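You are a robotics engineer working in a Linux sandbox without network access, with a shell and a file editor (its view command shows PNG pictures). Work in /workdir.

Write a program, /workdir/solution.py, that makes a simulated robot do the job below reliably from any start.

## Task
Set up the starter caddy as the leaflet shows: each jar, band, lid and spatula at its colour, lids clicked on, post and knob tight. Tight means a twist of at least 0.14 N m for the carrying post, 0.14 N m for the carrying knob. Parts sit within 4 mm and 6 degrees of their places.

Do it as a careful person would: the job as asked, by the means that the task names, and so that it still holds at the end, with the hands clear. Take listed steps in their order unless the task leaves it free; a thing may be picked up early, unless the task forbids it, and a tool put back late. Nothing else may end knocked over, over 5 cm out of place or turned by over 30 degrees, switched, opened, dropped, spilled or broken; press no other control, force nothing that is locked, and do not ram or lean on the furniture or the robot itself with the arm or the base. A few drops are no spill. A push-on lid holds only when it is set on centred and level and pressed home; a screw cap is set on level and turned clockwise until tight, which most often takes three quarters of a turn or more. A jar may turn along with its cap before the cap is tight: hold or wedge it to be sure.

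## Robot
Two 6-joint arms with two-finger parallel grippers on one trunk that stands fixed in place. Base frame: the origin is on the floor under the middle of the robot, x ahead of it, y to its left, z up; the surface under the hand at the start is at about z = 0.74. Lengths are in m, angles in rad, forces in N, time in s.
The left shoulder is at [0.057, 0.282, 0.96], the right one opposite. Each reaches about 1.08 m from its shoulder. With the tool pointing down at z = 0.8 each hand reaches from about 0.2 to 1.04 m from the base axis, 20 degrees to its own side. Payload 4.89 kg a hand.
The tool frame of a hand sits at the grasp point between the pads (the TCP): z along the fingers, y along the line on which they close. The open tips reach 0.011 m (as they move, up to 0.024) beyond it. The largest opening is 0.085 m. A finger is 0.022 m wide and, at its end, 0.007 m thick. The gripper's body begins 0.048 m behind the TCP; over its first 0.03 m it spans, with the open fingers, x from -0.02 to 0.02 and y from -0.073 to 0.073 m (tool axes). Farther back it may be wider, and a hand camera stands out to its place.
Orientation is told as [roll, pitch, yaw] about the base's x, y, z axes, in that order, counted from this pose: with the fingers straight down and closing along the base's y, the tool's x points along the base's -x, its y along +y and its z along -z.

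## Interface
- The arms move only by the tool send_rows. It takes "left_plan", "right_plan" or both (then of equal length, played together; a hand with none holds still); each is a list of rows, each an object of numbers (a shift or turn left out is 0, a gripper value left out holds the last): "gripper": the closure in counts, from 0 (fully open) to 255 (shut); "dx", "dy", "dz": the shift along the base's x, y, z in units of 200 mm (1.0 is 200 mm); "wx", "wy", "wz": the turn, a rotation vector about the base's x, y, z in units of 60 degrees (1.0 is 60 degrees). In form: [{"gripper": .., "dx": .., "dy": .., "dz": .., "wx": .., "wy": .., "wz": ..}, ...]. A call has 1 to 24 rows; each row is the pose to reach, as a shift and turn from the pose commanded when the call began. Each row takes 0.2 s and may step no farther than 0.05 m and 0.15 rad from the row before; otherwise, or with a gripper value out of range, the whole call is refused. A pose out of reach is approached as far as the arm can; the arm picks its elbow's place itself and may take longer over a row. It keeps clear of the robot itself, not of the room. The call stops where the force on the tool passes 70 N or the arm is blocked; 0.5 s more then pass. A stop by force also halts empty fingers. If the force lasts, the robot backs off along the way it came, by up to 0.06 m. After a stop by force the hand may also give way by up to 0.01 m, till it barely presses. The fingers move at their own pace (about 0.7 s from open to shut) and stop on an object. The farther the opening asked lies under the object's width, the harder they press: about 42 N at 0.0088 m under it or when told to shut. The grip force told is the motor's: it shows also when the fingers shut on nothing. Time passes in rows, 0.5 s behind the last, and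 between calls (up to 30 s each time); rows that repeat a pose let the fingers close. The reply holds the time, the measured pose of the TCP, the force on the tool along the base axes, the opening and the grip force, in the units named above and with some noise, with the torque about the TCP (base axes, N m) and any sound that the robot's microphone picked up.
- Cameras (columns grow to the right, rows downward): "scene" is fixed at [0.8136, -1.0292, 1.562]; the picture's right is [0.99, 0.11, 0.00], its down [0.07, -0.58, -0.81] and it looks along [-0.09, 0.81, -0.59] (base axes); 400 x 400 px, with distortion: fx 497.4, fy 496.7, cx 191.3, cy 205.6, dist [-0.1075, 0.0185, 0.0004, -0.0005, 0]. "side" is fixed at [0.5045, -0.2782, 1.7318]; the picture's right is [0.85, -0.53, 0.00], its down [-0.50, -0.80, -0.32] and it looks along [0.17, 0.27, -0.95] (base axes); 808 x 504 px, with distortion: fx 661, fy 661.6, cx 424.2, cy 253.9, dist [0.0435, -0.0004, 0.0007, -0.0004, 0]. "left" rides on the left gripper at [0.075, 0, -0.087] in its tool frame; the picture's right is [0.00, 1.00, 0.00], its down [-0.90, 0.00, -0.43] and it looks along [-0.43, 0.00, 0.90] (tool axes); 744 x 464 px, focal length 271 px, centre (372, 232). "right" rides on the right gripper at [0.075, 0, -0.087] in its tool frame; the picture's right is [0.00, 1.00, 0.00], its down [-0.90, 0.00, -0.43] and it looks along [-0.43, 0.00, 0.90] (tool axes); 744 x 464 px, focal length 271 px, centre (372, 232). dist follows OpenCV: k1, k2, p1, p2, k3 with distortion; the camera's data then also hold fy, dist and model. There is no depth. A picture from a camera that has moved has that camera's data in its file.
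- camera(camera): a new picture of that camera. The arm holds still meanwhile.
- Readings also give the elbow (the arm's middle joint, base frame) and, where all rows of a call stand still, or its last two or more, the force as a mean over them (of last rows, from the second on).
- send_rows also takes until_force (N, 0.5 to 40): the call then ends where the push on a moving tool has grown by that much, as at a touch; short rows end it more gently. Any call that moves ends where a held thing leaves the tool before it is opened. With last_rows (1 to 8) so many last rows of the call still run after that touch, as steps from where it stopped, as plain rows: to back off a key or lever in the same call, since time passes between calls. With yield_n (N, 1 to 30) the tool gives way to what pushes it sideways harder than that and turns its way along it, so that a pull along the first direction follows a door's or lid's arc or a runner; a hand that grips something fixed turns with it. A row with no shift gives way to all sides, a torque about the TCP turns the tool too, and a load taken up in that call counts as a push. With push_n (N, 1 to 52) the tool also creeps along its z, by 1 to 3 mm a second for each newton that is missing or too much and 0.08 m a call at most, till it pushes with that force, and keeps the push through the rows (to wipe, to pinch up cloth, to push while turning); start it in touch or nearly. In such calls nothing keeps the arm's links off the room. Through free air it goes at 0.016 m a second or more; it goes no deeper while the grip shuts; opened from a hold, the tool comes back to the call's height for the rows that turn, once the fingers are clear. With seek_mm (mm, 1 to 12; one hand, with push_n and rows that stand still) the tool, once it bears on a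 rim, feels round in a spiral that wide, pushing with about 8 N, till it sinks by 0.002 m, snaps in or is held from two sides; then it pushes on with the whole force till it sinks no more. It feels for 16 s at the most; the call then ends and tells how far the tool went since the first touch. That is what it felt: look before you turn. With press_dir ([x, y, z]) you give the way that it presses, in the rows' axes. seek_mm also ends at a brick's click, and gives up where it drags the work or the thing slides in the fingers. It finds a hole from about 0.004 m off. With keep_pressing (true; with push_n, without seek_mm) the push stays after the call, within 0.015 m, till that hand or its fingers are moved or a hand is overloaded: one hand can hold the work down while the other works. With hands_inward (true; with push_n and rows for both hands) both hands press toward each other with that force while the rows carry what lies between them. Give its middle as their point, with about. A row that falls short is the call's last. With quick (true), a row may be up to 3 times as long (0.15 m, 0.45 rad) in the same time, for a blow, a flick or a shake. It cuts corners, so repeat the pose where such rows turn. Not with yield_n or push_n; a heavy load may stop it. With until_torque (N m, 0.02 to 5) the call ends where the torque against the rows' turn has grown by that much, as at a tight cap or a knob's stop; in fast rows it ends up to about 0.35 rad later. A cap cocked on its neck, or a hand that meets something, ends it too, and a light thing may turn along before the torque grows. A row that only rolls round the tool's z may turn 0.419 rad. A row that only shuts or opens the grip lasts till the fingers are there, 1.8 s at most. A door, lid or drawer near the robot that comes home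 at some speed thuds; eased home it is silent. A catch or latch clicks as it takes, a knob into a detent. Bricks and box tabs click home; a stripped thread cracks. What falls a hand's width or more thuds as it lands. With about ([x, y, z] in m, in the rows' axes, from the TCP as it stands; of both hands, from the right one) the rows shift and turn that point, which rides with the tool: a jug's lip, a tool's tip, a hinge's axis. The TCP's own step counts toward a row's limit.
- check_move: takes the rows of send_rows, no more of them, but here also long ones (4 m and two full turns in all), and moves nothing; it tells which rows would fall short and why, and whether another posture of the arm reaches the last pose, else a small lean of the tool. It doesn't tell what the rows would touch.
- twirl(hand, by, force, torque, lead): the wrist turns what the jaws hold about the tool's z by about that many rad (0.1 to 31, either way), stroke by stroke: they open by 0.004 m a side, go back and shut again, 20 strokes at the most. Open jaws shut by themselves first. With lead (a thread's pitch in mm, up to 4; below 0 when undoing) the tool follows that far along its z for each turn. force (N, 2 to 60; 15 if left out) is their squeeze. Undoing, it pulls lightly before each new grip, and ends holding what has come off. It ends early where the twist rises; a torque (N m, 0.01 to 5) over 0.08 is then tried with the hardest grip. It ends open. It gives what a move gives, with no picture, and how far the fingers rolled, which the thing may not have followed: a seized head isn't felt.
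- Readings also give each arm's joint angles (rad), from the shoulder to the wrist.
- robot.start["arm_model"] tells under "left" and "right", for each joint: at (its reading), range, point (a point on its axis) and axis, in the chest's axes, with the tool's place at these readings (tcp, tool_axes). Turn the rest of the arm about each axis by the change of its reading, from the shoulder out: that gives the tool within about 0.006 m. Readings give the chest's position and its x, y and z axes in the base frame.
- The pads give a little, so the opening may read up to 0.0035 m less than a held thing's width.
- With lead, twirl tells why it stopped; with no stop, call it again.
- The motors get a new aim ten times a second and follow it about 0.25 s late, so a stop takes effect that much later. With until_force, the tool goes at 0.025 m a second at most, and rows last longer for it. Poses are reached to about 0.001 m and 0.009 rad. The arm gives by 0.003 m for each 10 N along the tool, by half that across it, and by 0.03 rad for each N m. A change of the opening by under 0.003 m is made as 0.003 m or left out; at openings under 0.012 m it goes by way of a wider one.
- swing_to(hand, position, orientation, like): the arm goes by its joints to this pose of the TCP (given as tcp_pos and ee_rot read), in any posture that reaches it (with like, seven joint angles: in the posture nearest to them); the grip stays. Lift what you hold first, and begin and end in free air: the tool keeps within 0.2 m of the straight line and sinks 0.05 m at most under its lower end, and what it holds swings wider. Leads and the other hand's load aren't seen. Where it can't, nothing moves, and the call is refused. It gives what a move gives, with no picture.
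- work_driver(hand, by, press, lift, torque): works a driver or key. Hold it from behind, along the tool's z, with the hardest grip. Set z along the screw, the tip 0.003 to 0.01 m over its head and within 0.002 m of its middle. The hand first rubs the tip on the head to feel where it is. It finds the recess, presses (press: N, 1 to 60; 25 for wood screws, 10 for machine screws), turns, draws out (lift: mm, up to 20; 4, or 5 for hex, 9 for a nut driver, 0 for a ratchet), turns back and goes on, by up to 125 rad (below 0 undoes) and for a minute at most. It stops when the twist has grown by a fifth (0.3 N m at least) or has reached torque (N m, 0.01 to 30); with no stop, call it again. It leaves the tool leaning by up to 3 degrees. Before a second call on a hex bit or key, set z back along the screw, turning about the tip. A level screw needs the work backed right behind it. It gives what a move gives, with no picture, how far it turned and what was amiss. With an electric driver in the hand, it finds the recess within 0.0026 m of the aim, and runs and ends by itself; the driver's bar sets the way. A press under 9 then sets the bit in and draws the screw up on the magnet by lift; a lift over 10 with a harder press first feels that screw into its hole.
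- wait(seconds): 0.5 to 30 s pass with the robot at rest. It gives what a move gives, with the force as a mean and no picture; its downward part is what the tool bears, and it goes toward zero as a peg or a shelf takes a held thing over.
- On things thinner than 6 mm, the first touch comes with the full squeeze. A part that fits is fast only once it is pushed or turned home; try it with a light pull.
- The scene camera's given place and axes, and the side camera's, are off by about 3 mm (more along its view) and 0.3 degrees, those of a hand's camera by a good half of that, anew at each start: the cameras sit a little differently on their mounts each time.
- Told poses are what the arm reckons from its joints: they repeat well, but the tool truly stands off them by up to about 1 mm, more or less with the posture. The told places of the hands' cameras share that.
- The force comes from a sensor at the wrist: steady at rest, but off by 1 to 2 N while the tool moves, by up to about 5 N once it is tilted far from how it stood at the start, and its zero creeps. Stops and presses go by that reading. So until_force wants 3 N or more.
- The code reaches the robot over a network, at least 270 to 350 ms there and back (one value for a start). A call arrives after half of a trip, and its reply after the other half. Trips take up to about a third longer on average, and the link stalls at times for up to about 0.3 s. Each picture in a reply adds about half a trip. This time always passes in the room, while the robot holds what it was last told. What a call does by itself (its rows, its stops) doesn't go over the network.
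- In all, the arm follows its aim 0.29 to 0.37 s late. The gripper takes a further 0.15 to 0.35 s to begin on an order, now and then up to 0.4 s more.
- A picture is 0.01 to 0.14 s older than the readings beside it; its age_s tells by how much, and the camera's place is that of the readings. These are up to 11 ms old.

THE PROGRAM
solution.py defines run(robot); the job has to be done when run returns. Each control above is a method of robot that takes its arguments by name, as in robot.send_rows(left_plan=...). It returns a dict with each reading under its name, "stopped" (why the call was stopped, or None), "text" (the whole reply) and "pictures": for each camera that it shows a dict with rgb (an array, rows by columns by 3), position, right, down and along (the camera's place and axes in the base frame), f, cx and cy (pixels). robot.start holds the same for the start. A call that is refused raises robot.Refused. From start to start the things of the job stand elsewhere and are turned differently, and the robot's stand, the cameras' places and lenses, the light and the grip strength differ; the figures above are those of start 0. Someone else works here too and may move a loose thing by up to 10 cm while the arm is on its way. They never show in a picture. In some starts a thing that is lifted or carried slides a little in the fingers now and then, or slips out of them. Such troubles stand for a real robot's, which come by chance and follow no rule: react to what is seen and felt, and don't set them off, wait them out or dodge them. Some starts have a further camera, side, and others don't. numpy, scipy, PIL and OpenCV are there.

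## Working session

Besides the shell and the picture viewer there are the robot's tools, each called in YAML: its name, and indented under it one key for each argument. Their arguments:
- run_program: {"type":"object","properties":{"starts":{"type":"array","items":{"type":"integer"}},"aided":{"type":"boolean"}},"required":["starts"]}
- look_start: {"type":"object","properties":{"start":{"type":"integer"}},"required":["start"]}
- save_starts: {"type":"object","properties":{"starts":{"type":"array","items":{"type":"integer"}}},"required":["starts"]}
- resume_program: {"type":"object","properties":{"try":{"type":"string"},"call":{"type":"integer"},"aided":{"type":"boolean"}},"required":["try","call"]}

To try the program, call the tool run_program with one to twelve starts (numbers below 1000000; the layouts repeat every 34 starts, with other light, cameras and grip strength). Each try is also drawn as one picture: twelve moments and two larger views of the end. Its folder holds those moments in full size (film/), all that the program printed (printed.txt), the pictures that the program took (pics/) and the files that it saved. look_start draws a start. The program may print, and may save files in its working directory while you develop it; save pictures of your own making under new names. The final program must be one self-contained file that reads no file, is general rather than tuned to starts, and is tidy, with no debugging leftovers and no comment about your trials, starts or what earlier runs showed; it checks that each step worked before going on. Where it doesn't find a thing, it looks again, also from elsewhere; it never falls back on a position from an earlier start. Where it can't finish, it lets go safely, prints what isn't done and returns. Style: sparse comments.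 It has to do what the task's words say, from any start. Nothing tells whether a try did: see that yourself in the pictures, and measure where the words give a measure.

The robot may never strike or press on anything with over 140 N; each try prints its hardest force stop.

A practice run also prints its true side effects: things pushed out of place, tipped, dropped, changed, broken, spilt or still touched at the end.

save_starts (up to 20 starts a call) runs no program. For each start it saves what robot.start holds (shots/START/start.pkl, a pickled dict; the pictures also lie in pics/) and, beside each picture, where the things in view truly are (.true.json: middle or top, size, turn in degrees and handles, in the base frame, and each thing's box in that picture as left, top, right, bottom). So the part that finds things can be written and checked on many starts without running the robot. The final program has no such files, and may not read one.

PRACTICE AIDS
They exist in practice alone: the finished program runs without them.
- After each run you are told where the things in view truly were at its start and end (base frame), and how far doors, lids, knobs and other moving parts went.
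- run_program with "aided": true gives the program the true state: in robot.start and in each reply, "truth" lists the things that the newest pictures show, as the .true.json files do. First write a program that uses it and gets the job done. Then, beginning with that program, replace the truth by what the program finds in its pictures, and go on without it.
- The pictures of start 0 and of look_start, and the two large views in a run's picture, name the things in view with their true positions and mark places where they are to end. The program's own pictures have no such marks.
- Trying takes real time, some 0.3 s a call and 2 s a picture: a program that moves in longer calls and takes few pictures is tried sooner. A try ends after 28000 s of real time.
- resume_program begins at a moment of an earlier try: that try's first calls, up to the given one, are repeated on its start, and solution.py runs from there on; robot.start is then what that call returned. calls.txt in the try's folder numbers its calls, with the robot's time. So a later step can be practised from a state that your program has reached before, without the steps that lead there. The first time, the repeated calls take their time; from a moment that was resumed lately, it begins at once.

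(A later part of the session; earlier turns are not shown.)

```bash
cd /workdir; md5sum solution.py /tmp/final_v1.py; wc -l src/*.py; cat src/60_grasp.py
```

```text
22414a4a9073b0c470bc3cc14ad57793  solution.py
22414a4a9073b0c470bc3cc14ad57793  /tmp/final_v1.py
   201 src/10_base.py
   112 src/20_view.py
   226 src/25_outline.py
   163 src/30_parts.py
   257 src/35_find.py
   329 src/40_world.py
   209 src/50_arm.py
   177 src/60_grasp.py
   494 src/70_job.py
    49 src/90_debug.py
     7 src/91_exp.py
    19 src/92_state.py
  2243 total


# ---------------------------------------------------------------- choosing a grasp

ALL_ROUND = np.arange(0, 360, 10) * DEG
STEEPEST = 55 * DEG


class Hold:
    """Where the pads go: the width and height there, how far the tips reach past it, and the way flat faces look."""

    def __init__(self, width, height, past, facing=None, cost=0.0):
        self.width, self.height, self.past, self.facing, self.cost = width, height, past, facing, cost


HOLDS = {"post": [Hold(0.022, 0.106, 0.016), Hold(0.022, 0.06, 0.008, cost=2)],
         "knob": [Hold(0.034, 0.012, 0.008)],
         "jar": [Hold(0.048, 0.064, 0.011), Hold(0.0525, 0.025, 0.008, cost=3)],
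         "band": [Hold(0.058, 0.007, 0.0045)],
         "lid": [Hold(0.055, 0.008, 0.005)],
         "spatula": [Hold(0.006, 0.117, 0.012, 0.0), Hold(0.021, 0.117, 0.012, math.pi / 2, 0.5),
                     Hold(0.011, 0.06, 0.006, cost=4)],
         "pen": [Hold(0.014, 0.11, 0.014), Hold(0.013, 0.05, 0.006, cost=2)],
         "thermometer": [Hold(0.036, 0.105, 0.007), Hold(0.005, 0.078, 0.005, cost=2), Hold(0.005, 0.066, 0.005, cost=3)]}
FINGERTIPS = Hold(0.02, 0.02, 0.0)


def backed(part, pose, tools, width, share=1.0):
    """The tool poses drawn back along the fingers till these are clear of the part."""
    back = np.clip(tip_reach(width) - top_in(tools, part, pose) + 0.03, 0.045, 0.1)
    return tools @ Pose(np.multiply.outer(-share * back, Z))


def rate(arm, part, pose, tools, width, opening, lift, slack=0.0):
    """The cost of each tool pose for taking or leaving a part at a pose: coming, going and `lift` upward."""
    lean = math.pi - tilt_of(tools)
    gap = np.where(lean < STEEPEST + 30 * slack, 1.0, -1.0)
    for checked, wide in ((tools, width), (tools, opening), (backed(part, pose, tools, width), opening),
                          (backed(part, pose, tools, width, 0.5), opening),
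                          (tools.shifted(lift * Z), width), (tools.shifted(lift / 2 * Z), width)):
        live = gap > 0.001
        if live.any():
            gap[live] = np.minimum(gap[live], arm.clearance(checked[live], wide, (part,), slack=slack))
    spare, roll, bend, _ = arm.links.solve(tools.shifted(lift * Z))
    cost = (2.5 * ramp(gap, 0.011, 0.001) ** 2 + 0.6 * ramp(spare, 0.05, 0.008) + 0.05 * roll ** 2
            + 0.5 * ramp(bend, 35 * DEG, 62 * DEG) + 0.25 * (lean / (20 * DEG)) ** 2 + 0.15 * (lean > 2 * DEG))
    if part.kind in STICKS:
        # The camera should see the part's foot while it hangs over the place.
        sight = pose.p + lift * Z + np.multiply.outer(np.linspace(0.1, 1, 16), (tools @ CAMERA).p - pose.p)
        cost += 0.6 * upright(pose) * ramp(arm.world.distance(sight, (part,), 0.01).min(0), 0.01, 0)
    if part.kind == "thermometer":
        cost += 0.8 * upright(pose) * np.abs(np.sin(2 * heading(tools.R[..., 1] @ arm.world.base.pose.R)))
    return np.where(gap > 0.001, cost, np.inf), roll


class Ways:
    """The ways in which one arm can take a part at one hold, as tool poses in the part's frame with their costs."""

    def __init__(self, arm, part, hold, gap, leans):
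        self.arm, self.part, self.hold = arm, part, hold
        self.opening = min(FULL_OPENING, hold.width + 2 * gap)
        up = part.pose.R[2]
        spins = ALL_ROUND + heading(up) if hold.facing is None else vec(0, math.pi) + hold.facing
        spins, leans = (a.ravel() for a in np.meshgrid(spins, leans))
        axes = pointing(spins, leans)
        possible = (up @ axes[:, :, 2].T < -math.cos(STEEPEST)) & (np.abs(up @ axes[:, :, 1].T) < 0.75)
        axes, leans = axes[possible], leans[possible]
        tools, rise, past = self._above_floor(axes)
        hand = hand_spheres(hold.width)
        clear = (part.distance((part.pose @ tools).apply(hand[:, :3])) - hand[:, 3]).min(1) > -0.002
        keep = clear & (past > 0.003 - 0.18 * hold.width)
        tools, leans, shallow = tools[keep], leans[keep], (100 * rise + 6 * ramp(past, 0.003, -0.002))[keep]
        targets = part.pose @ tools
        cost, rolls = rate(arm, part, part.pose, targets, hold.width, self.opening, arm.world.depth_of(part) + HOVER)
        for failed in arm.failures:
            cost += 3 * ramp(length((targets.R - failed.R).reshape(-1, 9)) + 20 * length(targets.p - failed.p), 1.3, 0.3)
        hides = (leans < -DEG) * (4.0 if part.kind == "thermometer" else 0.4)
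        cost += hold.cost + hides + shallow + 4 * (tools.R[:, :, 1] @ up) ** 2 + 0.5 * (gap < 0.008) + 0.15 * arm.resting
        order = np.argsort(cost)[:np.isfinite(cost).sum()]
        self.tools, self.leans, self.rolls, self.costs = tools[order], leans[order], rolls[order], cost[order]

    def _above_floor(self, axes):
        """Tool poses at the hold, raised where a pad would meet the floor; the rise, and how far past they reach."""
        hold, pose = self.hold, self.part.pose
        centre, up = pose.apply(hold.height * Z), pose.R[2] @ axes
        across = (hold.width / 2 + 0.004) * axes[:, :, 1] @ pose.R.T
        free = centre[2] - np.maximum(self.arm.world.floor(centre + across), self.arm.world.floor(centre - across))
        corner = -up[:, 2] * hold.past + np.abs(up[:, 0]) * 0.011
        steep = length(up[:, ::2])
        rise = np.maximum(0, corner + np.abs(up[:, 1]) * (self.opening / 2 + 0.007) + 0.002 - free) / steep
        shift = rise[:, None] * unit(up * (1, 0, 1)) - (tip_reach(hold.width) - hold.past) * Z
        return Pose(hold.height * Z, axes) @ Pose(shift), rise, corner / steep - rise

    def plan(self, goal=None, depth=0.0, spins=ALL_ROUND):
        """The cheapest of them that also allows leaving the part at a goal, turned about its axis by one of `spins`."""
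        if goal is None or not len(self.costs):
            return Plan(self, 0, self.costs[0]) if len(self.costs) else None
        rows = np.unique(self.leans, return_index=True)[1] if len(spins) > 2 else np.arange(len(self.costs))
        rows, spins = (a.ravel() for a in np.meshgrid(rows, spins))
        poses = goal @ Pose(np.zeros(3), spin(spins))
        width = self.hold.width
        cost, rolls = rate(self.arm, self.part, poses, poses @ self.tools[rows], width, width + 0.01, depth + HOVER)
        cost += self.costs[rows] + 0.08 * np.abs(rolls - self.rolls[rows])
        return Plan(self, rows[cost.argmin()], cost.min(), goal, depth) if np.isfinite(cost.min()) else None


class Plan:
    """One way to take a part, and where to leave it."""

    def __init__(self, ways, row, cost, goal=None, depth=0.0):
        self.arm, self.part, self.hold, self.opening = ways.arm, ways.part, ways.hold, ways.opening
        self.tool, self.lean, self.cost, self.goal, self.depth = ways.tools[row], ways.leans[row], cost, goal, depth
        self.halfway, self.origin = False, None

    @property
    def target(self):
        return self.part.pose @ self.tool

    @property
    def approach(self):
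        return backed(self.part, self.part.pose, self.target, self.hold.width)


def cheapest(plans):
    return min(filter(None, plans), key=lambda plan: plan.cost, default=None)


def ways_to_take(arms, part):
    holds = [hold for hold in HOLDS[part.kind] if hold.cost < 1 or not upright(part.pose)]
    leans = np.arange(-180, 180, 7.5 if upright(part.pose) else 3.75) * DEG
    return [Ways(arm, part, hold, gap, leans) for arm in arms for hold in holds for gap in (0.009, 0.005)]


def spins_in_seat(part):
    return vec(0, math.pi) if part.kind == "spatula" else ALL_ROUND


def plan_to_seat(world, ways):
    return cheapest(way.plan(world.goal(way.part), world.seats[way.part].depth, spins_in_seat(way.part)) for way in ways)


def plan_to_carry(arms, world, part, aside=False):
    """The best way to bring a part to its seat, or else to a place where it can be taken better."""
    ways, now = ways_to_take(arms, part), part.pose
    best = None if aside else plan_to_seat(world, ways)
    if best and (best.cost < 6 or upright(now)):
        return best
    halfway = [cheapest(way.plan(pose, depth) for way in ways) for pose, depth in world.resting_places(part)]
    for plan in sorted(filter(None, halfway), key=lambda plan: plan.cost)[:16]:
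        if best and plan.cost + 5.5 > best.cost:
            break
        part.pose = plan.goal
        then = plan_to_seat(world, ways_to_take(arms, part))
        part.pose = now
        if then or aside or plan.goal.R[2, 2] > now.R[2, 2] + 0.6:
            plan.halfway, plan.cost = True, plan.cost + 2 + (then.cost if then else 12)
            best = cheapest([best, plan])
    return best


def plan_looks(arms, world, spot, count, back):
    """An arm and its tool poses that show a spot well from different sides, from about `back` away."""
    yaws, leans, backs = (a.ravel() for a in np.meshgrid(ALL_ROUND[::2], np.arange(-15, 46, 15) * DEG, back * vec(1, 1.3, 1.7)))
    tools = Pose(spot, pointing(yaws, leans)) @ Pose(np.outer(-backs, Z))
    eyes = (tools @ CAMERA).p
    hidden = world.hiding()(spot + 0.03 * np.vstack([np.zeros(3), radial(math.pi * spaced(6))]), eyes[:, None])
    shown, options = (1.15 - hidden.mean(1)) * np.sqrt(back / backs) * (tools.p[:, 2] > TABLE + 0.11), []
    for arm in arms:
        roll = arm.links.solve(tools)[1]
        worth, total, rows = shown * (arm.clearance(tools, FULL_OPENING) > 0.02) * (1 - 0.04 * roll ** 2), 0, []
        while len(rows) < count and worth.max() > 0:
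            rows.append(worth.argmax())
            total += worth.max()
            worth = worth * ramp(length(unit(eyes - spot) - unit(eyes[rows[-1]] - spot)), 0, 0.7)
        rows.sort(key=lambda row: roll[row] * (-1 if arm.links.solve(arm.aim)[1] > 0 else 1))
        options.append((total * (0.85 if arm.resting else 1), arm, [tools[row] for row in rows]))
    return max(options, key=lambda row: row[0])[1:]
```

```bash
cd /workdir; cat src/50_arm.py; cat dev/routetest.py
```

```text
# ---------------------------------------------------------------- moving an arm

FULL_OPENING = 0.0852
TIGHT = 0.25
VIA_HEIGHTS = (0, 0.012, 0.035, 0.06, 0.09, 0.12, 0.16, 0.2, 0.26)


def between(start, goal, yaw, shares):
    """Poses from start to goal that turn by `yaw` about the vertical and swing no more than they must."""
    swing = turn_between(np.eye(3), align(goal.R[2], start.R[2]))
    return Pose(start.p + np.outer(shares, goal.p - start.p), spin(yaw * shares) @ start.R @ turn(np.outer(shares, swing)))


def least_yaw(start, goal):
    return turn_between(start.R @ align(goal.R[2], start.R[2]), goal.R)[2]


def steps(start, goal, yaw, shift, angle):
    turning = abs(yaw) + math.acos(min(1, start.R[2] @ goal.R[2]))
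    return max(1, math.ceil(length(goal.p - start.p) / shift), math.ceil(turning / angle))


class Arm:
    def __init__(self, robot, name, world):
        self.robot, self.name, self.world = robot, name, world
        self.links = Links(robot.start, name)
        self.rest = Pose((0.42, 0.44 * self.links.side, 1.1), DOWN)
        self.other_arm = np.vstack([self.rest.p + 0.05 * Z, self.links.solve(self.rest)[3][::2]]) * (1, -1, 1)
        self.mount, self.whites = np.zeros(6), []
        self.held = self.in_hand = None
        self.held_width, self.failures = FULL_OPENING, []
        # The read position is off by a steady amount from the one that goes with the pictures.
        self.bias = (camera_pose(robot.start["pictures"][name]) @ CAMERA.inverse()).p - robot.start[f"{name}_tcp_pos"]
        self.read(robot.start)
        self.aim = self.tool

    @property
    def resting(self):
        return length(self.aim.p - self.rest.p) < 0.01

    def read(self, reply):
        self.reply = reply
        self.tool = Pose(reply[f"{self.name}_tcp_pos"] + self.bias,
                         Rotation.from_euler("xyz", reply[f"{self.name}_ee_rot"]).as_matrix() @ DOWN)
        self.opening = float(np.clip(reply[f"{self.name}_gripper_width"], 0, FULL_OPENING))
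        self.world.heard += "".join(line for line in reply["text"].splitlines() if line.startswith("heard"))
        if self.held:
            self.held.pose = self.tool @ self.in_hand
            if "left the tool" in (reply["stopped"] or "") or self.opening < self.held_width - min(0.005, self.held_width / 2):
                part, self.held, self.aim = self.held, None, self.tool
                raise Lost(part, "slipped out of the fingers")

    def ask(self, control, **arguments):
        try:
            return control(**arguments)
        except self.robot.Refused as refusal:
            raise Trouble(f"the robot refused: {refusal}")

    def note_held(self, pose):
        """Takes note of where the held part is now."""
        self.held.pose, self.in_hand = pose, self.tool.inverse() @ pose

    def picture(self):
        picture = self.ask(self.robot.camera, camera=self.name)["pictures"][self.name]
        read, self.tool = self.tool, camera_pose(picture) @ CAMERA.inverse()
        self.bias += 0.4 * np.clip(self.tool.p - read.p, -MM, MM)
        if self.held:
            self.held.pose = self.tool @ self.in_hand
        return View(picture, self)

    def twirl(self, angle):
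        """Screws on what is between the fingers. True if it has come tight."""
        self.read(self.ask(self.robot.twirl, hand=self.name, by=angle, force=20, torque=TIGHT, lead=PITCH / MM))
        self.aim = self.tool
        dbg('  twirl', round(self.reply['time']), mm(self.tool.p), said(self.reply))  #DBG
        return "rose to the torque" in (self.reply["stopped"] or "")

    def send(self, poses, opening=None, **options):
        """Plays rows through these poses. True if it ran to their end."""
        rows = []
        for pose in poses:
            values = [*(pose.p - self.aim.p) / 0.2, *turn_between(self.aim.R, pose.R) / (60 * DEG)]
            rows.append(dict(zip(("dx", "dy", "dz", "wx", "wy", "wz"), map(float, values))))
            if opening is not None:
                rows[-1]["gripper"] = int(np.clip(round(255 * (1 - opening / FULL_OPENING)), 0, 255))
        self.read(self.ask(self.robot.send_rows, **{f"{self.name}_plan": rows}, **options))
        miss, twist = self.tool.p - poses[-1].p, turn_between(poses[-1].R, self.tool.R)
        arrived = not self.reply["stopped"] and length(miss) < 0.004 and length(twist) < 0.04
        self.aim = Pose(poses[-1].p + 0.2 * miss, turn(0.2 * twist) @ poses[-1].R) if arrived else self.tool
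        return arrived

    def grip(self, opening):
        self.send([self.aim], opening)

    def move(self, goal, yaw=None, opening=None, pause=2, again=True):
        """Goes straight to a pose through free air and stays for `pause` rows."""
        yaw = least_yaw(self.aim, goal) if yaw is None else yaw
        count = steps(self.aim, goal, yaw, *((0.025, 0.11) if self.held else (0.04, 0.14)))
        shares = np.arange(1, count + 1) / count
        if count > 1:
            shares = np.concatenate([[0.4], np.arange(1, count), [count - 0.35, count]]) / count
        shares = np.concatenate([shares, np.ones(pause)])
        poses = between(self.aim, goal, yaw, shares)
        for rows in np.array_split(np.arange(len(shares)), math.ceil(len(shares) / 24)):
            if not self.send([poses[k] for k in rows], opening):
                if self.reply["stopped"] or not again:
                    raise Trouble(f"the {self.name} arm fell short: {self.reply['stopped'] or 'out of reach'}")
                left = yaw * (1 - shares[rows[-1]])
                return self.move(goal, left + wrap(least_yaw(self.aim, goal) - left), opening, pause, False)

    def shift(self, by, pause=1):
        self.move(self.aim.shifted(by), pause=pause)

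    def feel(self, by, force=4, step=0.002):
        """Moves by a shift till something is touched. True if it was."""
        count = math.ceil(length(by) / step)
        for rows in np.array_split(np.arange(1, count + 1), math.ceil(count / 24)):
            if not self.send([self.aim.shifted(by * (k - rows[0] + 1) / count) for k in rows], until_force=force):
                return True
        return False

    def settle(self, point, goal, axes=(1, 1, 0)):
        """Brings a point that rides with the tool onto the goal, as nearly as the joints' steps allow."""
        for enough in (0.3, 0.35, 0.4, 0.5, 0.6, 0.7):
            miss = (goal - self.tool.apply(point)) * axes
            if length(miss) < enough * MM:
                break
            self.shift(miss * (1 if length(miss) > 1.5 * MM else 0.75))

    def clearance(self, tools, opening, skip=(), load=None, slack=0.0):
        """The least gap to the room at each tool pose; -1 where the arm cannot stand so, given `slack` on its limits."""
        spare, roll, bend, links = self.links.solve(tools)
        gap = np.full(len(spare), -1.0)
        able = (spare > 0.008 - slack) & (spare < 0.55 + slack)
        able &= (np.abs(roll) < 2.85 + 20 * slack) & (bend < 1.08 + 15 * slack)
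        able &= (tools.p[:, 0] > 0.25 - slack) & (self.links.side * tools.p[:, 1] > 0.08 - slack - 0.7 * tools.p[:, 0])
        if able.any():
            hand = hand_spheres(opening)
            hand[PADS:, 3] += 0.003
            hand = np.vstack([hand, np.zeros((0, 4)) if load is None else load])
            points = np.concatenate([tools[able].apply(hand[:, :3]), links[able]], 1)
            radii = np.concatenate([hand[:, 3], Links.RADII + 0.01])
            room = self.world.distance(points, skip, radii + 0.03)
            room = np.minimum(room, 4 * (points[..., 2] - TABLE - radii) + radii)
            room = np.minimum(room, length(points[..., None, :] - self.other_arm).min(-1) - 0.09)
            gap[able] = (room - radii).min(1)
        return gap

    def load(self):
        if self.held:
            spheres = self.held.spheres()
            return np.column_stack([self.in_hand.apply(spheres[:, :3]), spheres[:, 3]])

    def route(self, start, goal, opening, margin=0.018):
        """The shortest clear way, as legs of (pose, yaw), by way of a point near each end."""
        skip, load = (self.held,), self.load()
        _, rolls, _, _ = self.links.solve(Pose.stack([start, goal]))
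        yaw = least_yaw(start, goal)
        wanted = wrap(heading(goal.p - self.links.shoulder) - heading(start.p - self.links.shoulder)) - (rolls[1] - rolls[0])
        yaw += 2 * math.pi * round((wanted - yaw) / (2 * math.pi))
        ends = np.clip(self.clearance(Pose.stack([start, goal]), opening, skip, load, 1) - 0.003, (-0.05, -0.006), 0.006)

        def blocked(first, last, turning):
            count = steps(first, last, turning, 0.012, 0.1)
            poses = between(first, last, turning, np.arange(1, count + 1) / count)
            needed = np.minimum(*(gap + 0.25 * length((poses.p - end.p)[:, :2]) for gap, end in zip(ends, (start, goal))))
            lack = np.minimum(needed, margin) - self.clearance(poses, opening, skip, load, 0.005)
            return poses.p[lack.argmax()] if lack.max() > 0 else None

        aside = np.vstack([np.zeros(3), 0.045 * radial(math.pi * spaced(8)), 0.12 * radial(math.pi * spaced(12)),
                           0.22 * radial(math.pi * spaced(8))])
        offsets = np.array([side + up * Z for side in aside for up in VIA_HEIGHTS])
        vias = [end.shifted(offsets) for end in (start, goal)]
        vias = [via[(self.clearance(via, opening, skip, load) >= margin) | (length(offsets) == 0)] for via in vias]
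        first, last = vias[0].p, vias[1].p
        cost = (length(first - start.p)[:, None] + length(first[:, None] - last) + length(last - goal.p)
                + 0.4 * length((first - start.p)[:, None, :2]) + 0.4 * length((last - goal.p)[:, :2])
                + (2.0 if self.held else 0.3) * np.maximum(first[:, None, 2], last[:, 2]))
        leaves = functools.cache(lambda k: blocked(start, vias[0][k], 0) is None)
        arrives = functools.cache(lambda k: blocked(vias[1][k], goal, 0) is None)
        for _ in range(500):
            a, b = np.unravel_index(cost.argmin(), cost.shape)
            if not np.isfinite(cost[a, b]):
                break
            if not leaves(a):
                cost[a] = np.inf
            elif not arrives(b):
                cost[:, b] = np.inf
            elif (spot := blocked(vias[0][a], vias[1][b], yaw)) is None:
                return [(vias[0][a], 0), (vias[1][b], yaw), (goal, 0)]
            else:
                line, offset = last - first[:, None], spot - first[:, None]
                nearest = line * np.clip(dot(offset, line) / (dot(line, line) + 1e-9), 0, 1)[..., None]
                cost += 0.3 * ramp(length(nearest - offset), 0.02, 0)
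                cost[a, b] = np.inf
        return None

    def travel(self, goal, opening=None):
        widest = max(self.opening, opening or 0)
        legs = self.route(self.aim, goal, widest) or self.route(self.aim, goal, widest, 0.008)
        if not legs:
            raise Trouble(f"no clear way for the {self.name} arm")
        for pose, yaw in legs:
            if length(pose.p - self.aim.p) > 0.002 or abs(yaw) > 0.005 or length(turn_between(self.aim.R, pose.R)) > 0.012:
                self.move(pose, yaw + wrap(least_yaw(self.aim, pose) - yaw), opening, 2 * (length(pose.p - goal.p) < 0.002))
        if opening is not None and abs(self.opening - opening) > 0.002:
            self.grip(opening)
import sys,time;sys.path.insert(0,'/workdir/dev')
from plantest import *
def check(name,kinds=None,verbose=False,jitter=None):
    W,arms=state(name); job=Job.__new__(Job); job.world=W; job.arms=arms; out=[]
    if jitter is not None:
        rng=np.random.default_rng(jitter); W.base.pose=Pose(W.base.pose.p+rng.normal(size=3)*(1e-3,1e-3,0),spin(rng.normal()*DEG)@W.base.pose.R)
    for a in arms: a.aim=a.tool=a.rest; a.opening=FULL_OPENING
    for part in W.parts:
        if not kinds or part.kind in kinds:
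          for _ in range(3):
            p=plan_to_carry(arms,W,part)
            if not p: out.append(part.name+' NOPLAN'); break
            a=p.arm
            for o in arms:
                if o is not a: o.aim=o.tool=o.rest
            r1=a.route(a.aim,p.approach,max(a.opening,p.opening)) or a.route(a.aim,p.approach,max(a.opening,p.opening),0.008)
            a.aim=a.tool=p.target.shifted((W.depth_of(part)+HOVER)*Z); a.in_hand=p.tool.inverse(); a.held=part; part.pose=a.tool@a.in_hand; a.opening=p.hold.width
            over=job.leaving(p).shifted((p.depth+HOVER+0.01*(part.kind=='thermometer' and p.depth>0))*Z)
            r2=a.route(a.aim,over,a.opening) or a.route(a.aim,over,a.opening,0.008)
            if verbose or not r1 or not r2:
                s=a.links.solve(Pose.stack([a.aim,over]))
                out.append(f"{part.name} {tell(p)} r1 {bool(r1)} r2 {bool(r2)} spare {np.round(s[0],3)} roll {np.round(s[1],2)} bend {np.round(s[2],2)} gap {np.round(a.clearance(Pose.stack([a.aim,over]),a.opening,(part,),a.load()),4)} yaw {heading(-over.R[:,0])/DEG:.0f}")
                check.last=(W,a,part,over,p)
                if check.stop and not r2: return out
            a.held=None; a.aim=a.tool=backed(part,over@a.in_hand,over,p.hold.width)
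            if not p.halfway: break
            W.put(part,p.goal)
        W.put(part,W.goal(part).shifted(-THREAD_TURNS.get(part.kind,0)*PITCH*Z))
    return out
check.stop=False
if __name__=='__main__':
    kinds=None if sys.argv[1]=='all' else sys.argv[1].split(',')
    for name in sys.argv[2:]:
        t=time.time(); print(name,check(name,kinds,len(sys.argv)==3),round(time.time()-t),flush=True)
```

```bash
cd /workdir; cat src/70_job.py
```

```text
# ---------------------------------------------------------------- the job

SURVEY = {"left": ((0.48, 0.25, 0, 0), (0.70, 0.28, 0, 0), (0.76, 0.08, -15, 15)),
          "right": ((0.48, -0.12, 0, 0), (0.70, -0.25, 0, 0), (0.80, -0.12, 15, 15))}
ON_BASE = vec(0.004, 0.004, 0, 0, 0, 0.02)
TRIES, DEAD_ENDS, TIME_LIMIT = 7, 3, 4200


def probing_pattern(step, stretch):
    """Offsets to try, nearest first; they reach farthest along x, the camera's line of sight."""
    cells = [vec(a + b % 2 / 2, b * 0.87, 0) * step for a in range(-6, 7) for b in range(-2, 3)]
    return [np.zeros(3)] + sorted(cells, key=lambda cell: math.hypot(cell[0] / stretch, cell[1]))[:25]


class Job:
    def __init__(self, robot):
        self.world = World()
        self.arms = [Arm(robot, name, self.world) for name in SURVEY]
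        self.fast, self.reasons, self.dead_ends, self.plan = set(), {}, [], None
        self.deadline = robot.start["time"] + TIME_LIMIT

    def mind_the_time(self):
        if max(arm.reply["time"] for arm in self.arms) > self.deadline:
            raise GiveUp("the work is taking too long")

    def use(self, arm):
        for other in self.arms:
            if other is not arm and not other.resting:
                other.travel(other.rest)
        return arm

    # ---- looking

    def pictures_from(self, arm, poses):
        views = []
        for pose in poses:
            with contextlib.suppress(Trouble):
                self.use(arm).travel(pose, FULL_OPENING)
                views.append(arm.picture())
                note('look', views[-1])  #DBG
        if len(views) < len(poses): dbg('  LOOKS SKIPPED', len(poses) - len(views))  #DBG
        return views

    def look_at(self, spot, count=3, back=0.2):
        return self.pictures_from(*plan_looks(self.arms, self.world, spot, count, back))

    def calibrate_cameras(self):
        base, views = self.world.base, []
        for arm in self.arms[::-1]:
            outward = heading(base.pose.p - arm.links.shoulder)
            own = self.pictures_from(arm, [Pose(base.pose.p + height * Z, pointing(outward + yaw * DEG))
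                                           for yaw, height in ((-120, 0.24), (-40, 0.18), (40, 0.24), (120, 0.18))])
            if len(own) > 1:
                base.pose = calibrate(arm, base.outlines, base.pose, own)
            for v in own: note('calib', v)  #DBG
            dbg('calib', arm.name, mm(arm.mount), mm(base.pose.p))  #DBG
            views += own
        return views

    def survey(self):
        world, views = self.world, []
        for nearer, aside in ((0, 0), (0.05, 0.06), (0.05, -0.06)):
            for arm in self.arms:
                poses = [Pose((x - nearer, y + aside, 1.1), pointing(yaw * DEG + 8 * aside, lean * DEG))
                         for x, y, yaw, lean in SURVEY[arm.name]]
                views += self.pictures_from(arm, poses)
            world.base.pose, score = find_base(world.base, views)
            world.scenery = find_leaflets(views)
            dbg('base', round(score, 2), 'leaflets', len(world.scenery))  #DBG
            if score > 0.25 and world.scenery:
                views += self.calibrate_cameras()
                world.find_rack(views)
                if world.rack.pose:
                    break
        else:
            raise GiveUp("the base, the rack and the leaflet were not all found")
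        world.find_parts(views)
        for part in world.parts:
            if not part.pose:
                pose, score = world.search(part, views, WORK_AREA)
                dbg('guess', part.name, round(score, 2), pose and mm(pose.p))  #DBG
                world.last_seen[part] = pose.apply(part.height / 2 * Z) if pose else world.rack.pose.p
                self.attempt(part, self.locate)
        dump(world)  #DBG

    def locate(self, part):
        """Looks for a thing where it was last seen, then ever farther away."""
        world, doubtful = self.world, []
        for spot in world.places_to_look(part):
            self.mind_the_time()
            views = self.look_at(spot)
            if part is world.base:
                pose, score = find_base(part, views)
                if score > 0.25:
                    return world.set_base(fit(part.outlines, pose, views, ON_BASE)[0])
                continue
            pose, score = world.search(part, views, square(spot, 0.17))
            dbg('  locate', part.name, mm(spot), [v.index for v in views], round(score, 2), pose and mm(pose.p))  #DBG
            if score > LIKELY:
                middle = pose.apply(part.height / 2 * Z)
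                views += self.look_at(middle, 2, 0.12)
                pose, score = world.search(part, views, square(middle, 0.08))
                dbg('  close', [v.index for v in views], round(score, 2), pose and mm(pose.p), pose and round(tilt_of(pose) / DEG), off(part, pose, views))  #DBG
                if score > (CERTAIN if part is world.thermometer else SURE):
                    world.put(part, pose)
                    return world.check_loose(views, part)
                doubtful += [(score, pose)] * int(score > SURE)
        if part is world.base:
            raise GiveUp("the base was not found again")
        if not doubtful:
            raise Hopeless(f"the {part.name} was not found")
        world.put(part, max(doubtful, key=lambda row: row[0])[1])

    def sight(self, plan):
        """Measures a part from where the hand waits. True if it is where the plan has it."""
        arm, part, world = plan.arm, plan.part, self.world
        expected, views = part.pose, [arm.picture()]
        note('sight', views[-1], part)  #DBG
        if part.kind in STICKS or not upright(expected):
            beside = arm.aim @ Pose([(0, y, z) for z in (0, -0.025) for y in (0.04, -0.04)])
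            arm.travel(beside[np.minimum(arm.clearance(beside, arm.opening), 0.02).argmax()])
            views.append(arm.picture())
            note('sight2', views[-1], part)  #DBG
        nearby, _ = best_of(part.outlines, around(expected, 6 * MM, 1.5 * MM), views, 2 * MM)
        pose, _ = world.refit(part, [expected, nearby], views)
        merit = world.merit(part, pose, views)
        dbg('  sight', views[0].index, round(merit, 2), round(_, 2), mm(pose.p - expected.p), 'tilt', mm(pose.R[:2, 2]))  #DBG
        if merit > LIKELY:
            world.put(part, pose)
        elif part.kind in STICKS or not world.follow(part, views):
            raise Lost(part, "is not where it was")
        world.check_loose(views, part)
        ends = np.array([0 * Z, part.height * Z, part.height * Z + 0.03 * X * (part.kind == "spatula")])
        return length(part.pose.apply(ends) - expected.apply(ends)).max() < 0.005

    def measure_hold(self, plan, view, doubt):
        arm, part = plan.arm, plan.part
        pose, _ = fit_held(part, part.pose, view, doubt, self.world.hiding(part), plan.hold.height)
        dbg('  hold', view.index, round(_, 2), mm((pose.p - part.pose.p) @ view.tool.R), round(length(turn_between(part.pose.R, pose.R)) / DEG, 1), off(part, pose, [view]))  #DBG
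        arm.note_held(pose)

    def measure_base(self, views):
        world, base = self.world, self.world.base
        hidden = world.hiding(base)
        pose, quality = fit(base.outlines, base.pose, views, ON_BASE, hidden)
        if quality < 0.55:
            turned = best_of(base.outlines, around(base.pose, 9 * MM, 3 * MM, np.arange(-30, 31, 1.5) * DEG), views)[0]
            moved = find_base(base, views, square(base.pose.p, 0.13))[0]
            others = [fit(base.outlines, start, views, ON_BASE, hidden) for start in (turned, moved) if start]
            pose, quality = max([(pose, quality)] + others, key=lambda row: row[1])
        dbg('  base', round(quality, 2), mm(pose.p - base.pose.p)[:2], round(turn_between(base.pose.R, pose.R)[2] / DEG, 1))  #DBG
        if quality < 0.4:
            raise Lost(base, "is not where it was")
        world.set_base(pose)

    def confirm(self, part, views):
        """Checks that the pictures show a part in its seat; several pictures also tell how it leans there."""
        world = self.world
        spread = vec(0.001, 0.001, 0.001, 0.02, 0.02, 0.04 * (part.kind == "spatula"))
        pose, quality = world.refit(part, [part.pose], views, spread)
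        merit = world.merit(part, pose, views, unseen=0.5)
        dbg('  confirm', part.name, views[0].index, round(merit, 2), round(quality, 2), mm(pose.p - part.pose.p), mm(pose.R[:2, 2]), 'mid', mm((world.goal(part).inverse() @ pose).apply(part.height / 2 * Z))[:2], round(heading(world.goal(part).R.T @ pose.R[:, 0]) / DEG) if part.kind == 'spatula' else '', off(part, pose, views))  #DBG
        thorough = len(views) > 2 and part.kind in STICKS and part not in self.fast
        if merit < 0.2 or (thorough and quality < 0.42):
            raise Lost(part, "is not in its seat")
        if thorough:
            world.put(part, pose)
            if part not in world.seated:
                raise Trouble(f"the {part.name} stands askew")

    # ---- handling

    def close_in(self, plan):
        arm, target = plan.arm, plan.target
        arm.travel(plan.approach, plan.opening)
        arm.feel(target.p - arm.aim.p, 6, 0.005)
        if length(arm.tool.p - target.p) > 0.004:
            arm.move(plan.approach)
            raise Lost(plan.part, "was not reached")
        arm.settle(np.zeros(3), target.p, (1, 1, 1))

    def take(self, plan):
        arm, part, hold, world = plan.arm, plan.part, plan.hold, self.world
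        depth = world.depth_of(part)
        self.close_in(plan)
        if not upright(part.pose) and plan.tool.inverse().apply(hold.height * Z)[2] > tip_reach(hold.width) - 0.003:
            # The tips barely reach past the part, so they go on till one of them meets the table.
            arm.feel(0.005 * arm.aim.R[:, 2], 4, MM)
        arm.grip(max(0, hold.width - 0.01))
        dbg('  gripped', mm(arm.opening), arm.reply[arm.name + '_gripper_force'], mm(arm.tool.p - plan.target.p))  #DBG
        if not hold.width - 0.004 < arm.opening < hold.width + 0.002:
            arm.grip(plan.opening)
            arm.move(plan.approach)
            raise Lost(part, "was not between the fingers")
        # The closing fingers centre the part and square it to the pads.
        local, centre = arm.tool.inverse() @ part.pose, hold.height * Z
        axes = align(local.R @ plan.tool.R[:, 1], Y) @ local.R
        arm.in_hand = Pose(local.apply(centre) * (1, 0, 1) - axes @ centre, axes)
        arm.held, arm.held_width, plan.origin = part, arm.opening, (part.pose, depth)
        world.seated.pop(part, None)
        self.fast.discard(part)
        world.heard = ""
        arm.shift((depth + HOVER) * (part.pose.R[:, 2] if upright(part.pose) else Z), 2)
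        view = arm.picture()
        note('lifted', view, part)  #DBG
        self.measure_hold(plan, view, 0.002)

    def leaving(self, plan):
        """The tool pose that best sets the held part down at the plan's goal."""
        arm, part, width = plan.arm, plan.part, plan.hold.width
        spins = ALL_ROUND if plan.halfway else spins_in_seat(part)
        if len(spins) > 2:
            spins = spins + heading(plan.goal.R.T @ part.pose.R[:, 0])
        poses = plan.goal @ Pose(np.zeros(3), spin(spins))
        tools = poses @ arm.in_hand.inverse()
        cost, roll = rate(arm, part, poses, tools, width, width + 0.01, plan.depth + HOVER, 0.004)
        cost += 0.3 * np.abs(roll - arm.links.solve(arm.aim)[1])
        if not np.isfinite(cost.min()):
            raise Trouble(f"the {part.name} cannot be set down as it is held")
        return tools[cost.argmin()]

    def bring_over(self, plan):
        arm, part = plan.arm, plan.part
        slender = part.kind == "thermometer" and plan.depth > 0
        for looked in range(5):
            over = self.leaving(plan).shifted((plan.depth + HOVER + 0.01 * slender) * Z)
            if looked and length(over.p - arm.aim.p) < 0.008 and length(turn_between(arm.aim.R, over.R)) < 2 * DEG:
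                if length(turn_between(arm.tool.R, over.R)) > 0.012:
                    arm.move(over, pause=0)
                return
            arm.travel(over)
            view = arm.picture()
            note('over', view, plan.part)  #DBG
            self.measure_hold(plan, view, 0.0003)
            if not plan.halfway:
                self.measure_base([view])
                plan.goal = self.world.goal(part)
            if slender:
                hole = make_box(plan.goal.shifted(plan.depth * Z), (MM, MM), 0)
                tops = filter(self.finished, [self.world.knob, *self.world.lids])
                before = part.pose  #DBG
                arm.note_held(swung_to_tip(part.pose, view.without([hole, *tops])))
                dbg('  swing', round(turn_between(before.R, part.pose.R) @ arm.tool.R[:, 1] / DEG, 1), off(part, part.pose, [view]))  #DBG
        raise Trouble(f"the {part.name} does not stay still in the fingers")

    def probe(self, plan, offset):
        """Lowers the held part toward its goal, a little to one side. True if it went down all the way."""
        arm, part, depth, place = plan.arm, plan.part, plan.depth, plan.goal.p + offset
        arm.settle(arm.in_hand.p, place + (depth + 0.004) * Z, (1, 1, 1))
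        entered = depth - (6 if part.kind in STICKS and depth > 0.012 else 1.5) * MM
        miss = part.pose.p - place  #DBG
        for force in (4, 7, 10):
            touched = arm.feel((place[2] - (0.03 if plan.halfway else 0.014) - part.pose.p[2]) * Z, force, MM)
            height = part.pose.p[2] - place[2]
            dbg('  probe', mm(offset)[:2], mm(miss)[:2], force, touched, 'height', mm(height), 'of', mm(depth), mm(part.pose.p - place)[:2], arm.reply[arm.name + '_wrist_force'])  #DBG
            if not 1.5 * MM < height < entered:
                break
        if touched and height < (min(8 * MM, depth / 2) if depth > 0.004 else 0.012):
            return True
        arm.shift((0.004 + max(0, depth - height)) * Z, 0)
        if 2 * MM < height - depth < 8 * MM:
            # It hangs lower in the fingers than it seemed to.
            arm.note_held(part.pose.shifted((depth - height) * Z))
        return False

    def release(self, plan, pose):
        arm, part = plan.arm, plan.part
        arm.held = None
        self.world.put(part, pose)
        arm.grip(min(FULL_OPENING, plan.hold.width + 0.01))
        arm.move(backed(part, pose, arm.aim, plan.hold.width))

    def prop(self, plan):
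        """Leans the top-heavy thermometer on one wall of its hole; let go upright, it would topple farther, into a corner."""
        arm, part, lift = plan.arm, plan.part, 1.5 * MM * Z
        foot = vec(*plan.goal.p[:2], part.pose.p[2])
        axes = align(part.pose.R[:, 2], part.pose.apply(DIAL) - foot) @ part.pose.R
        arm.note_held(Pose(foot, axes))
        # The dial's place is known best from pad to pad, so the lean goes across that line.
        across = plan.goal.R[:, np.abs(arm.tool.R[:, 1] @ plan.goal.R[:, :2]).argmin()]
        poses = Pose.stack([Pose(foot + lift - 0.9 * MM * way, align(axes[:, 2], Z + 0.08 * way) @ axes)
                            for way in (across, -across)])
        pose = poses[arm.clearance(poses @ arm.in_hand.inverse(), plan.hold.width + 0.01, (part,)).argmax()]
        arm.shift(lift)
        arm.move(pose @ arm.in_hand.inverse(), pause=1)
        arm.settle(arm.in_hand.apply(DIAL), pose.apply(DIAL))
        arm.shift(-lift)
        dbg('  prop', mm(plan.goal.inverse().apply(part.pose.p)), mm(plan.goal.inverse().apply(part.pose.apply(DIAL))), arm.reply[arm.name + '_wrist_force'])  #DBG
        return Pose(vec(*pose.p[:2], plan.goal.p[2]), pose.R)

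    def set_down(self, plan):
        arm, part = plan.arm, plan.part
        slender = part.kind == "thermometer"
        for offset in probing_pattern(1.4 * MM, 3.5) if slender else probing_pattern(0.9 * MM, 1.5):
            self.bring_over(plan)
            if self.probe(plan, spin(heading(arm.tool.R[:, 0])) @ offset):
                if slender and not plan.halfway:
                    return self.release(plan, self.prop(plan))
                return self.release(plan, Pose(plan.goal.p, align(part.pose.R[:, 2], plan.goal.R[:, 2]) @ part.pose.R))
        raise Trouble(f"the {part.name} did not go in")

    def carry(self, part, aside=False):
        """Takes a part to its seat, or one step nearer to it, or out of the way."""
        world = self.world
        for _ in range(4):
            self.plan = plan = plan_to_carry(self.arms, world, part, aside)
            blocker = world.neighbour(part, 0.001 if plan else 0.04)
            if blocker and not aside:
                dbg(part.name, 'blocked by', blocker.name)  #DBG
                return self.carry(blocker, aside=True)
            if not plan:
                raise Hopeless(f"no hand can take the {part.name}")
            dbg(part.name, 't', round(max(a.reply['time'] for a in self.arms)), plan.arm.name, 'lean', round(plan.lean / DEG), 'w', mm(plan.hold.width), mm(plan.opening), 'cost', round(plan.cost, 1), 'HALFWAY' * plan.halfway)  #DBG
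            self.use(plan.arm).travel(plan.approach, plan.opening)
            if self.sight(plan):
                break
        else:
            raise Lost(part, "keeps moving")
        self.take(plan)
        self.set_down(plan)
        if plan.halfway:
            world.lose(part)
            self.locate(part)
        else:
            self.look_back(plan)

    def look_back(self, plan):
        view = plan.arm.picture()
        note('done', view, plan.part)  #DBG
        self.measure_base([view])
        self.confirm(plan.part, [view])

    # ---- making fast

    def stand_over(self, part, hold, gap, leans):
        self.plan = plan = cheapest(Ways(arm, part, hold, gap, leans).plan() for arm in self.arms)
        if not plan:
            raise Hopeless(f"no hand can get over the {part.name}")
        dbg(' fasten', part.name, 't', round(max(a.reply['time'] for a in self.arms)), plan.arm.name, 'lean', round(plan.lean / DEG), 'cost', round(plan.cost, 1))  #DBG
        self.use(plan.arm).travel(plan.approach, plan.opening)
        view = plan.arm.picture()
        note('stand', view, part)  #DBG
        self.measure_base([view])
        return plan

    def tighten(self, part):
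        """Spins the part most of the way on, then turns it slowly, so that the base stays put as it comes tight."""
        plan = self.stand_over(part, HOLDS[part.kind][0], 0.009, vec(0))
        arm, width = plan.arm, plan.hold.width
        self.close_in(plan)
        angle = THREAD_TURNS[part.kind] * 2 * math.pi - 1.6
        calls = math.ceil(angle / 25)
        tight = any(arm.twirl(angle / calls) for _ in range(calls))
        for _ in range(0 if tight else 3):
            back = arm.links.solve(arm.aim)[1] + 0.7
            arm.move(Pose(arm.aim.p, spin(back) @ arm.aim.R), back)
            arm.grip(width - 0.01)
            free = arm.send([Pose(arm.aim.p, spin(-0.05 * k) @ arm.aim.R) for k in range(1, 25)], until_torque=TIGHT)
            dbg('  slow', round(arm.links.solve(arm.aim)[1], 2), said(arm.reply))  #DBG
            arm.grip(width + 0.01)
            if not free:
                break
        tight = tight or arm.twirl(0.2) or arm.twirl(12)
        self.release(plan, Pose(self.world.goal(part).p - THREAD_TURNS[part.kind] * PITCH * Z, part.pose.R))
        if not tight:
            raise Trouble(f"the {part.name} did not come tight")
        return plan

    def press(self, lid):
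        plan = self.stand_over(lid, FINGERTIPS, 0.0, np.arange(0, 25, 7.5) * DEG)
        arm, world = plan.arm, self.world
        arm.move(plan.target.shifted(0.004 * Z))
        for force in (20, 40):
            if "snap" not in world.heard:
                arm.feel(-0.024 * Z, force, MM)
                dbg('  press', force, mm(arm.tool.p - plan.target.p), world.heard)  #DBG
        if "snap" not in world.heard:
            arm.send([arm.aim] * 10, push_n=52, press_dir=[0, 0, -1])
            dbg('  press', 52, mm(arm.tool.p - plan.target.p), world.heard)  #DBG
        arm.aim = arm.tool
        arm.move(plan.approach)
        if "snap" not in world.heard:
            del world.seated[lid]
            raise Trouble(f"the {lid.name} did not click")
        return plan

    # ---- the course of the work

    def finished(self, part):
        return part in self.world.seated and (part in self.fast or part.kind not in ("post", "knob", "lid"))

    def advance(self, part):
        if not part.pose:
            self.locate(part)
        elif part not in self.world.seated:
            self.carry(part)
        else:
            plan = self.press(part) if part.kind == "lid" else self.tighten(part)
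            self.fast.add(part)
            self.look_back(plan)

    def attempt(self, part, action):
        """Does one thing for a part and clears up if it goes wrong. False if trying again is of no use."""
        self.mind_the_time()
        if self.dead_ends.count(part) >= DEAD_ENDS:
            return False
        self.plan = None
        try:
            action(part)
        except (Trouble, ValueError, IndexError) as trouble:
            dbg('TROUBLE', trouble if isinstance(trouble, Trouble) else traceback.format_exc())  #DBG
            self.reasons[part] = str(trouble)
            self.dead_ends += [part] * isinstance(trouble, Hopeless)
            self.recover(trouble)
            return not isinstance(trouble, Hopeless)
        return True

    def recover(self, trouble):
        world, plan = self.world, self.plan
        if plan and plan.part.pose and not plan.origin:
            plan.arm.failures.append(plan.target)
        if isinstance(trouble, Lost):
            world.lose(trouble.part)
        if plan and plan.arm.held:
            self.put_back(plan)
        if isinstance(trouble, Lost) and trouble.part is world.base:
            self.attempt(world.base, self.locate)

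    def put_back(self, plan):
        arm, part = plan.arm, plan.part
        (plan.goal, plan.depth), plan.halfway = plan.origin, True
        try:
            self.set_down(plan)
        except Trouble:
            dbg('TROUBLE in put back', traceback.format_exc())  #DBG
            with contextlib.suppress(Trouble):
                if arm.held:
                    arm.feel((TABLE - arm.aim.p[2]) * Z)
                    self.release(plan, part.pose)
        arm.held = None
        self.world.lose(part)

    def install(self, part):
        for _ in range(TRIES):
            if self.finished(part) or not self.attempt(part, self.advance):
                return

    def inspect(self):
        """Looks the caddy over from all sides."""
        world = self.world
        views = self.look_at(world.base.pose.p + 0.09 * Z, 4, 0.17)
        self.attempt(world.base, lambda base: self.measure_base(views))
        covered = [world.needs.get(part) for part in world.seated]
        for part in [part for part in world.seated if part not in covered]:
            self.attempt(part, lambda part: self.confirm(part, views))

    def work(self):
        world = self.world
        self.survey()
        for _ in range(3):
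            for step in world.steps:
                for part in step * 2:
                    if part not in world.needs or self.finished(world.needs[part]):
                        self.install(part)
            self.inspect()
            if all(map(self.finished, world.parts)):
                break
        for part in world.parts:
            if not part.pose:
                self.attempt(part, self.locate)

    def withdraw(self):
        if self.plan and self.plan.arm.held:
            self.put_back(self.plan)
        for arm in self.arms:
            with contextlib.suppress(Trouble):
                arm.travel(arm.rest, FULL_OPENING)


def run(robot):
    job = Job(robot)
    try:
        job.work()
    except Exception as trouble:
        dbg('STOPPED', traceback.format_exc())  #DBG
        print(f"Stopped: {trouble}.")
    job.withdraw()
    undone = [part for part in job.world.parts if not job.finished(part)]
    for part in undone:
        print(f"Not done: the {part.name} ({job.reasons.get(part, 'its turn did not come')}).")
    if not undone:
        print("The caddy is set up.")
```

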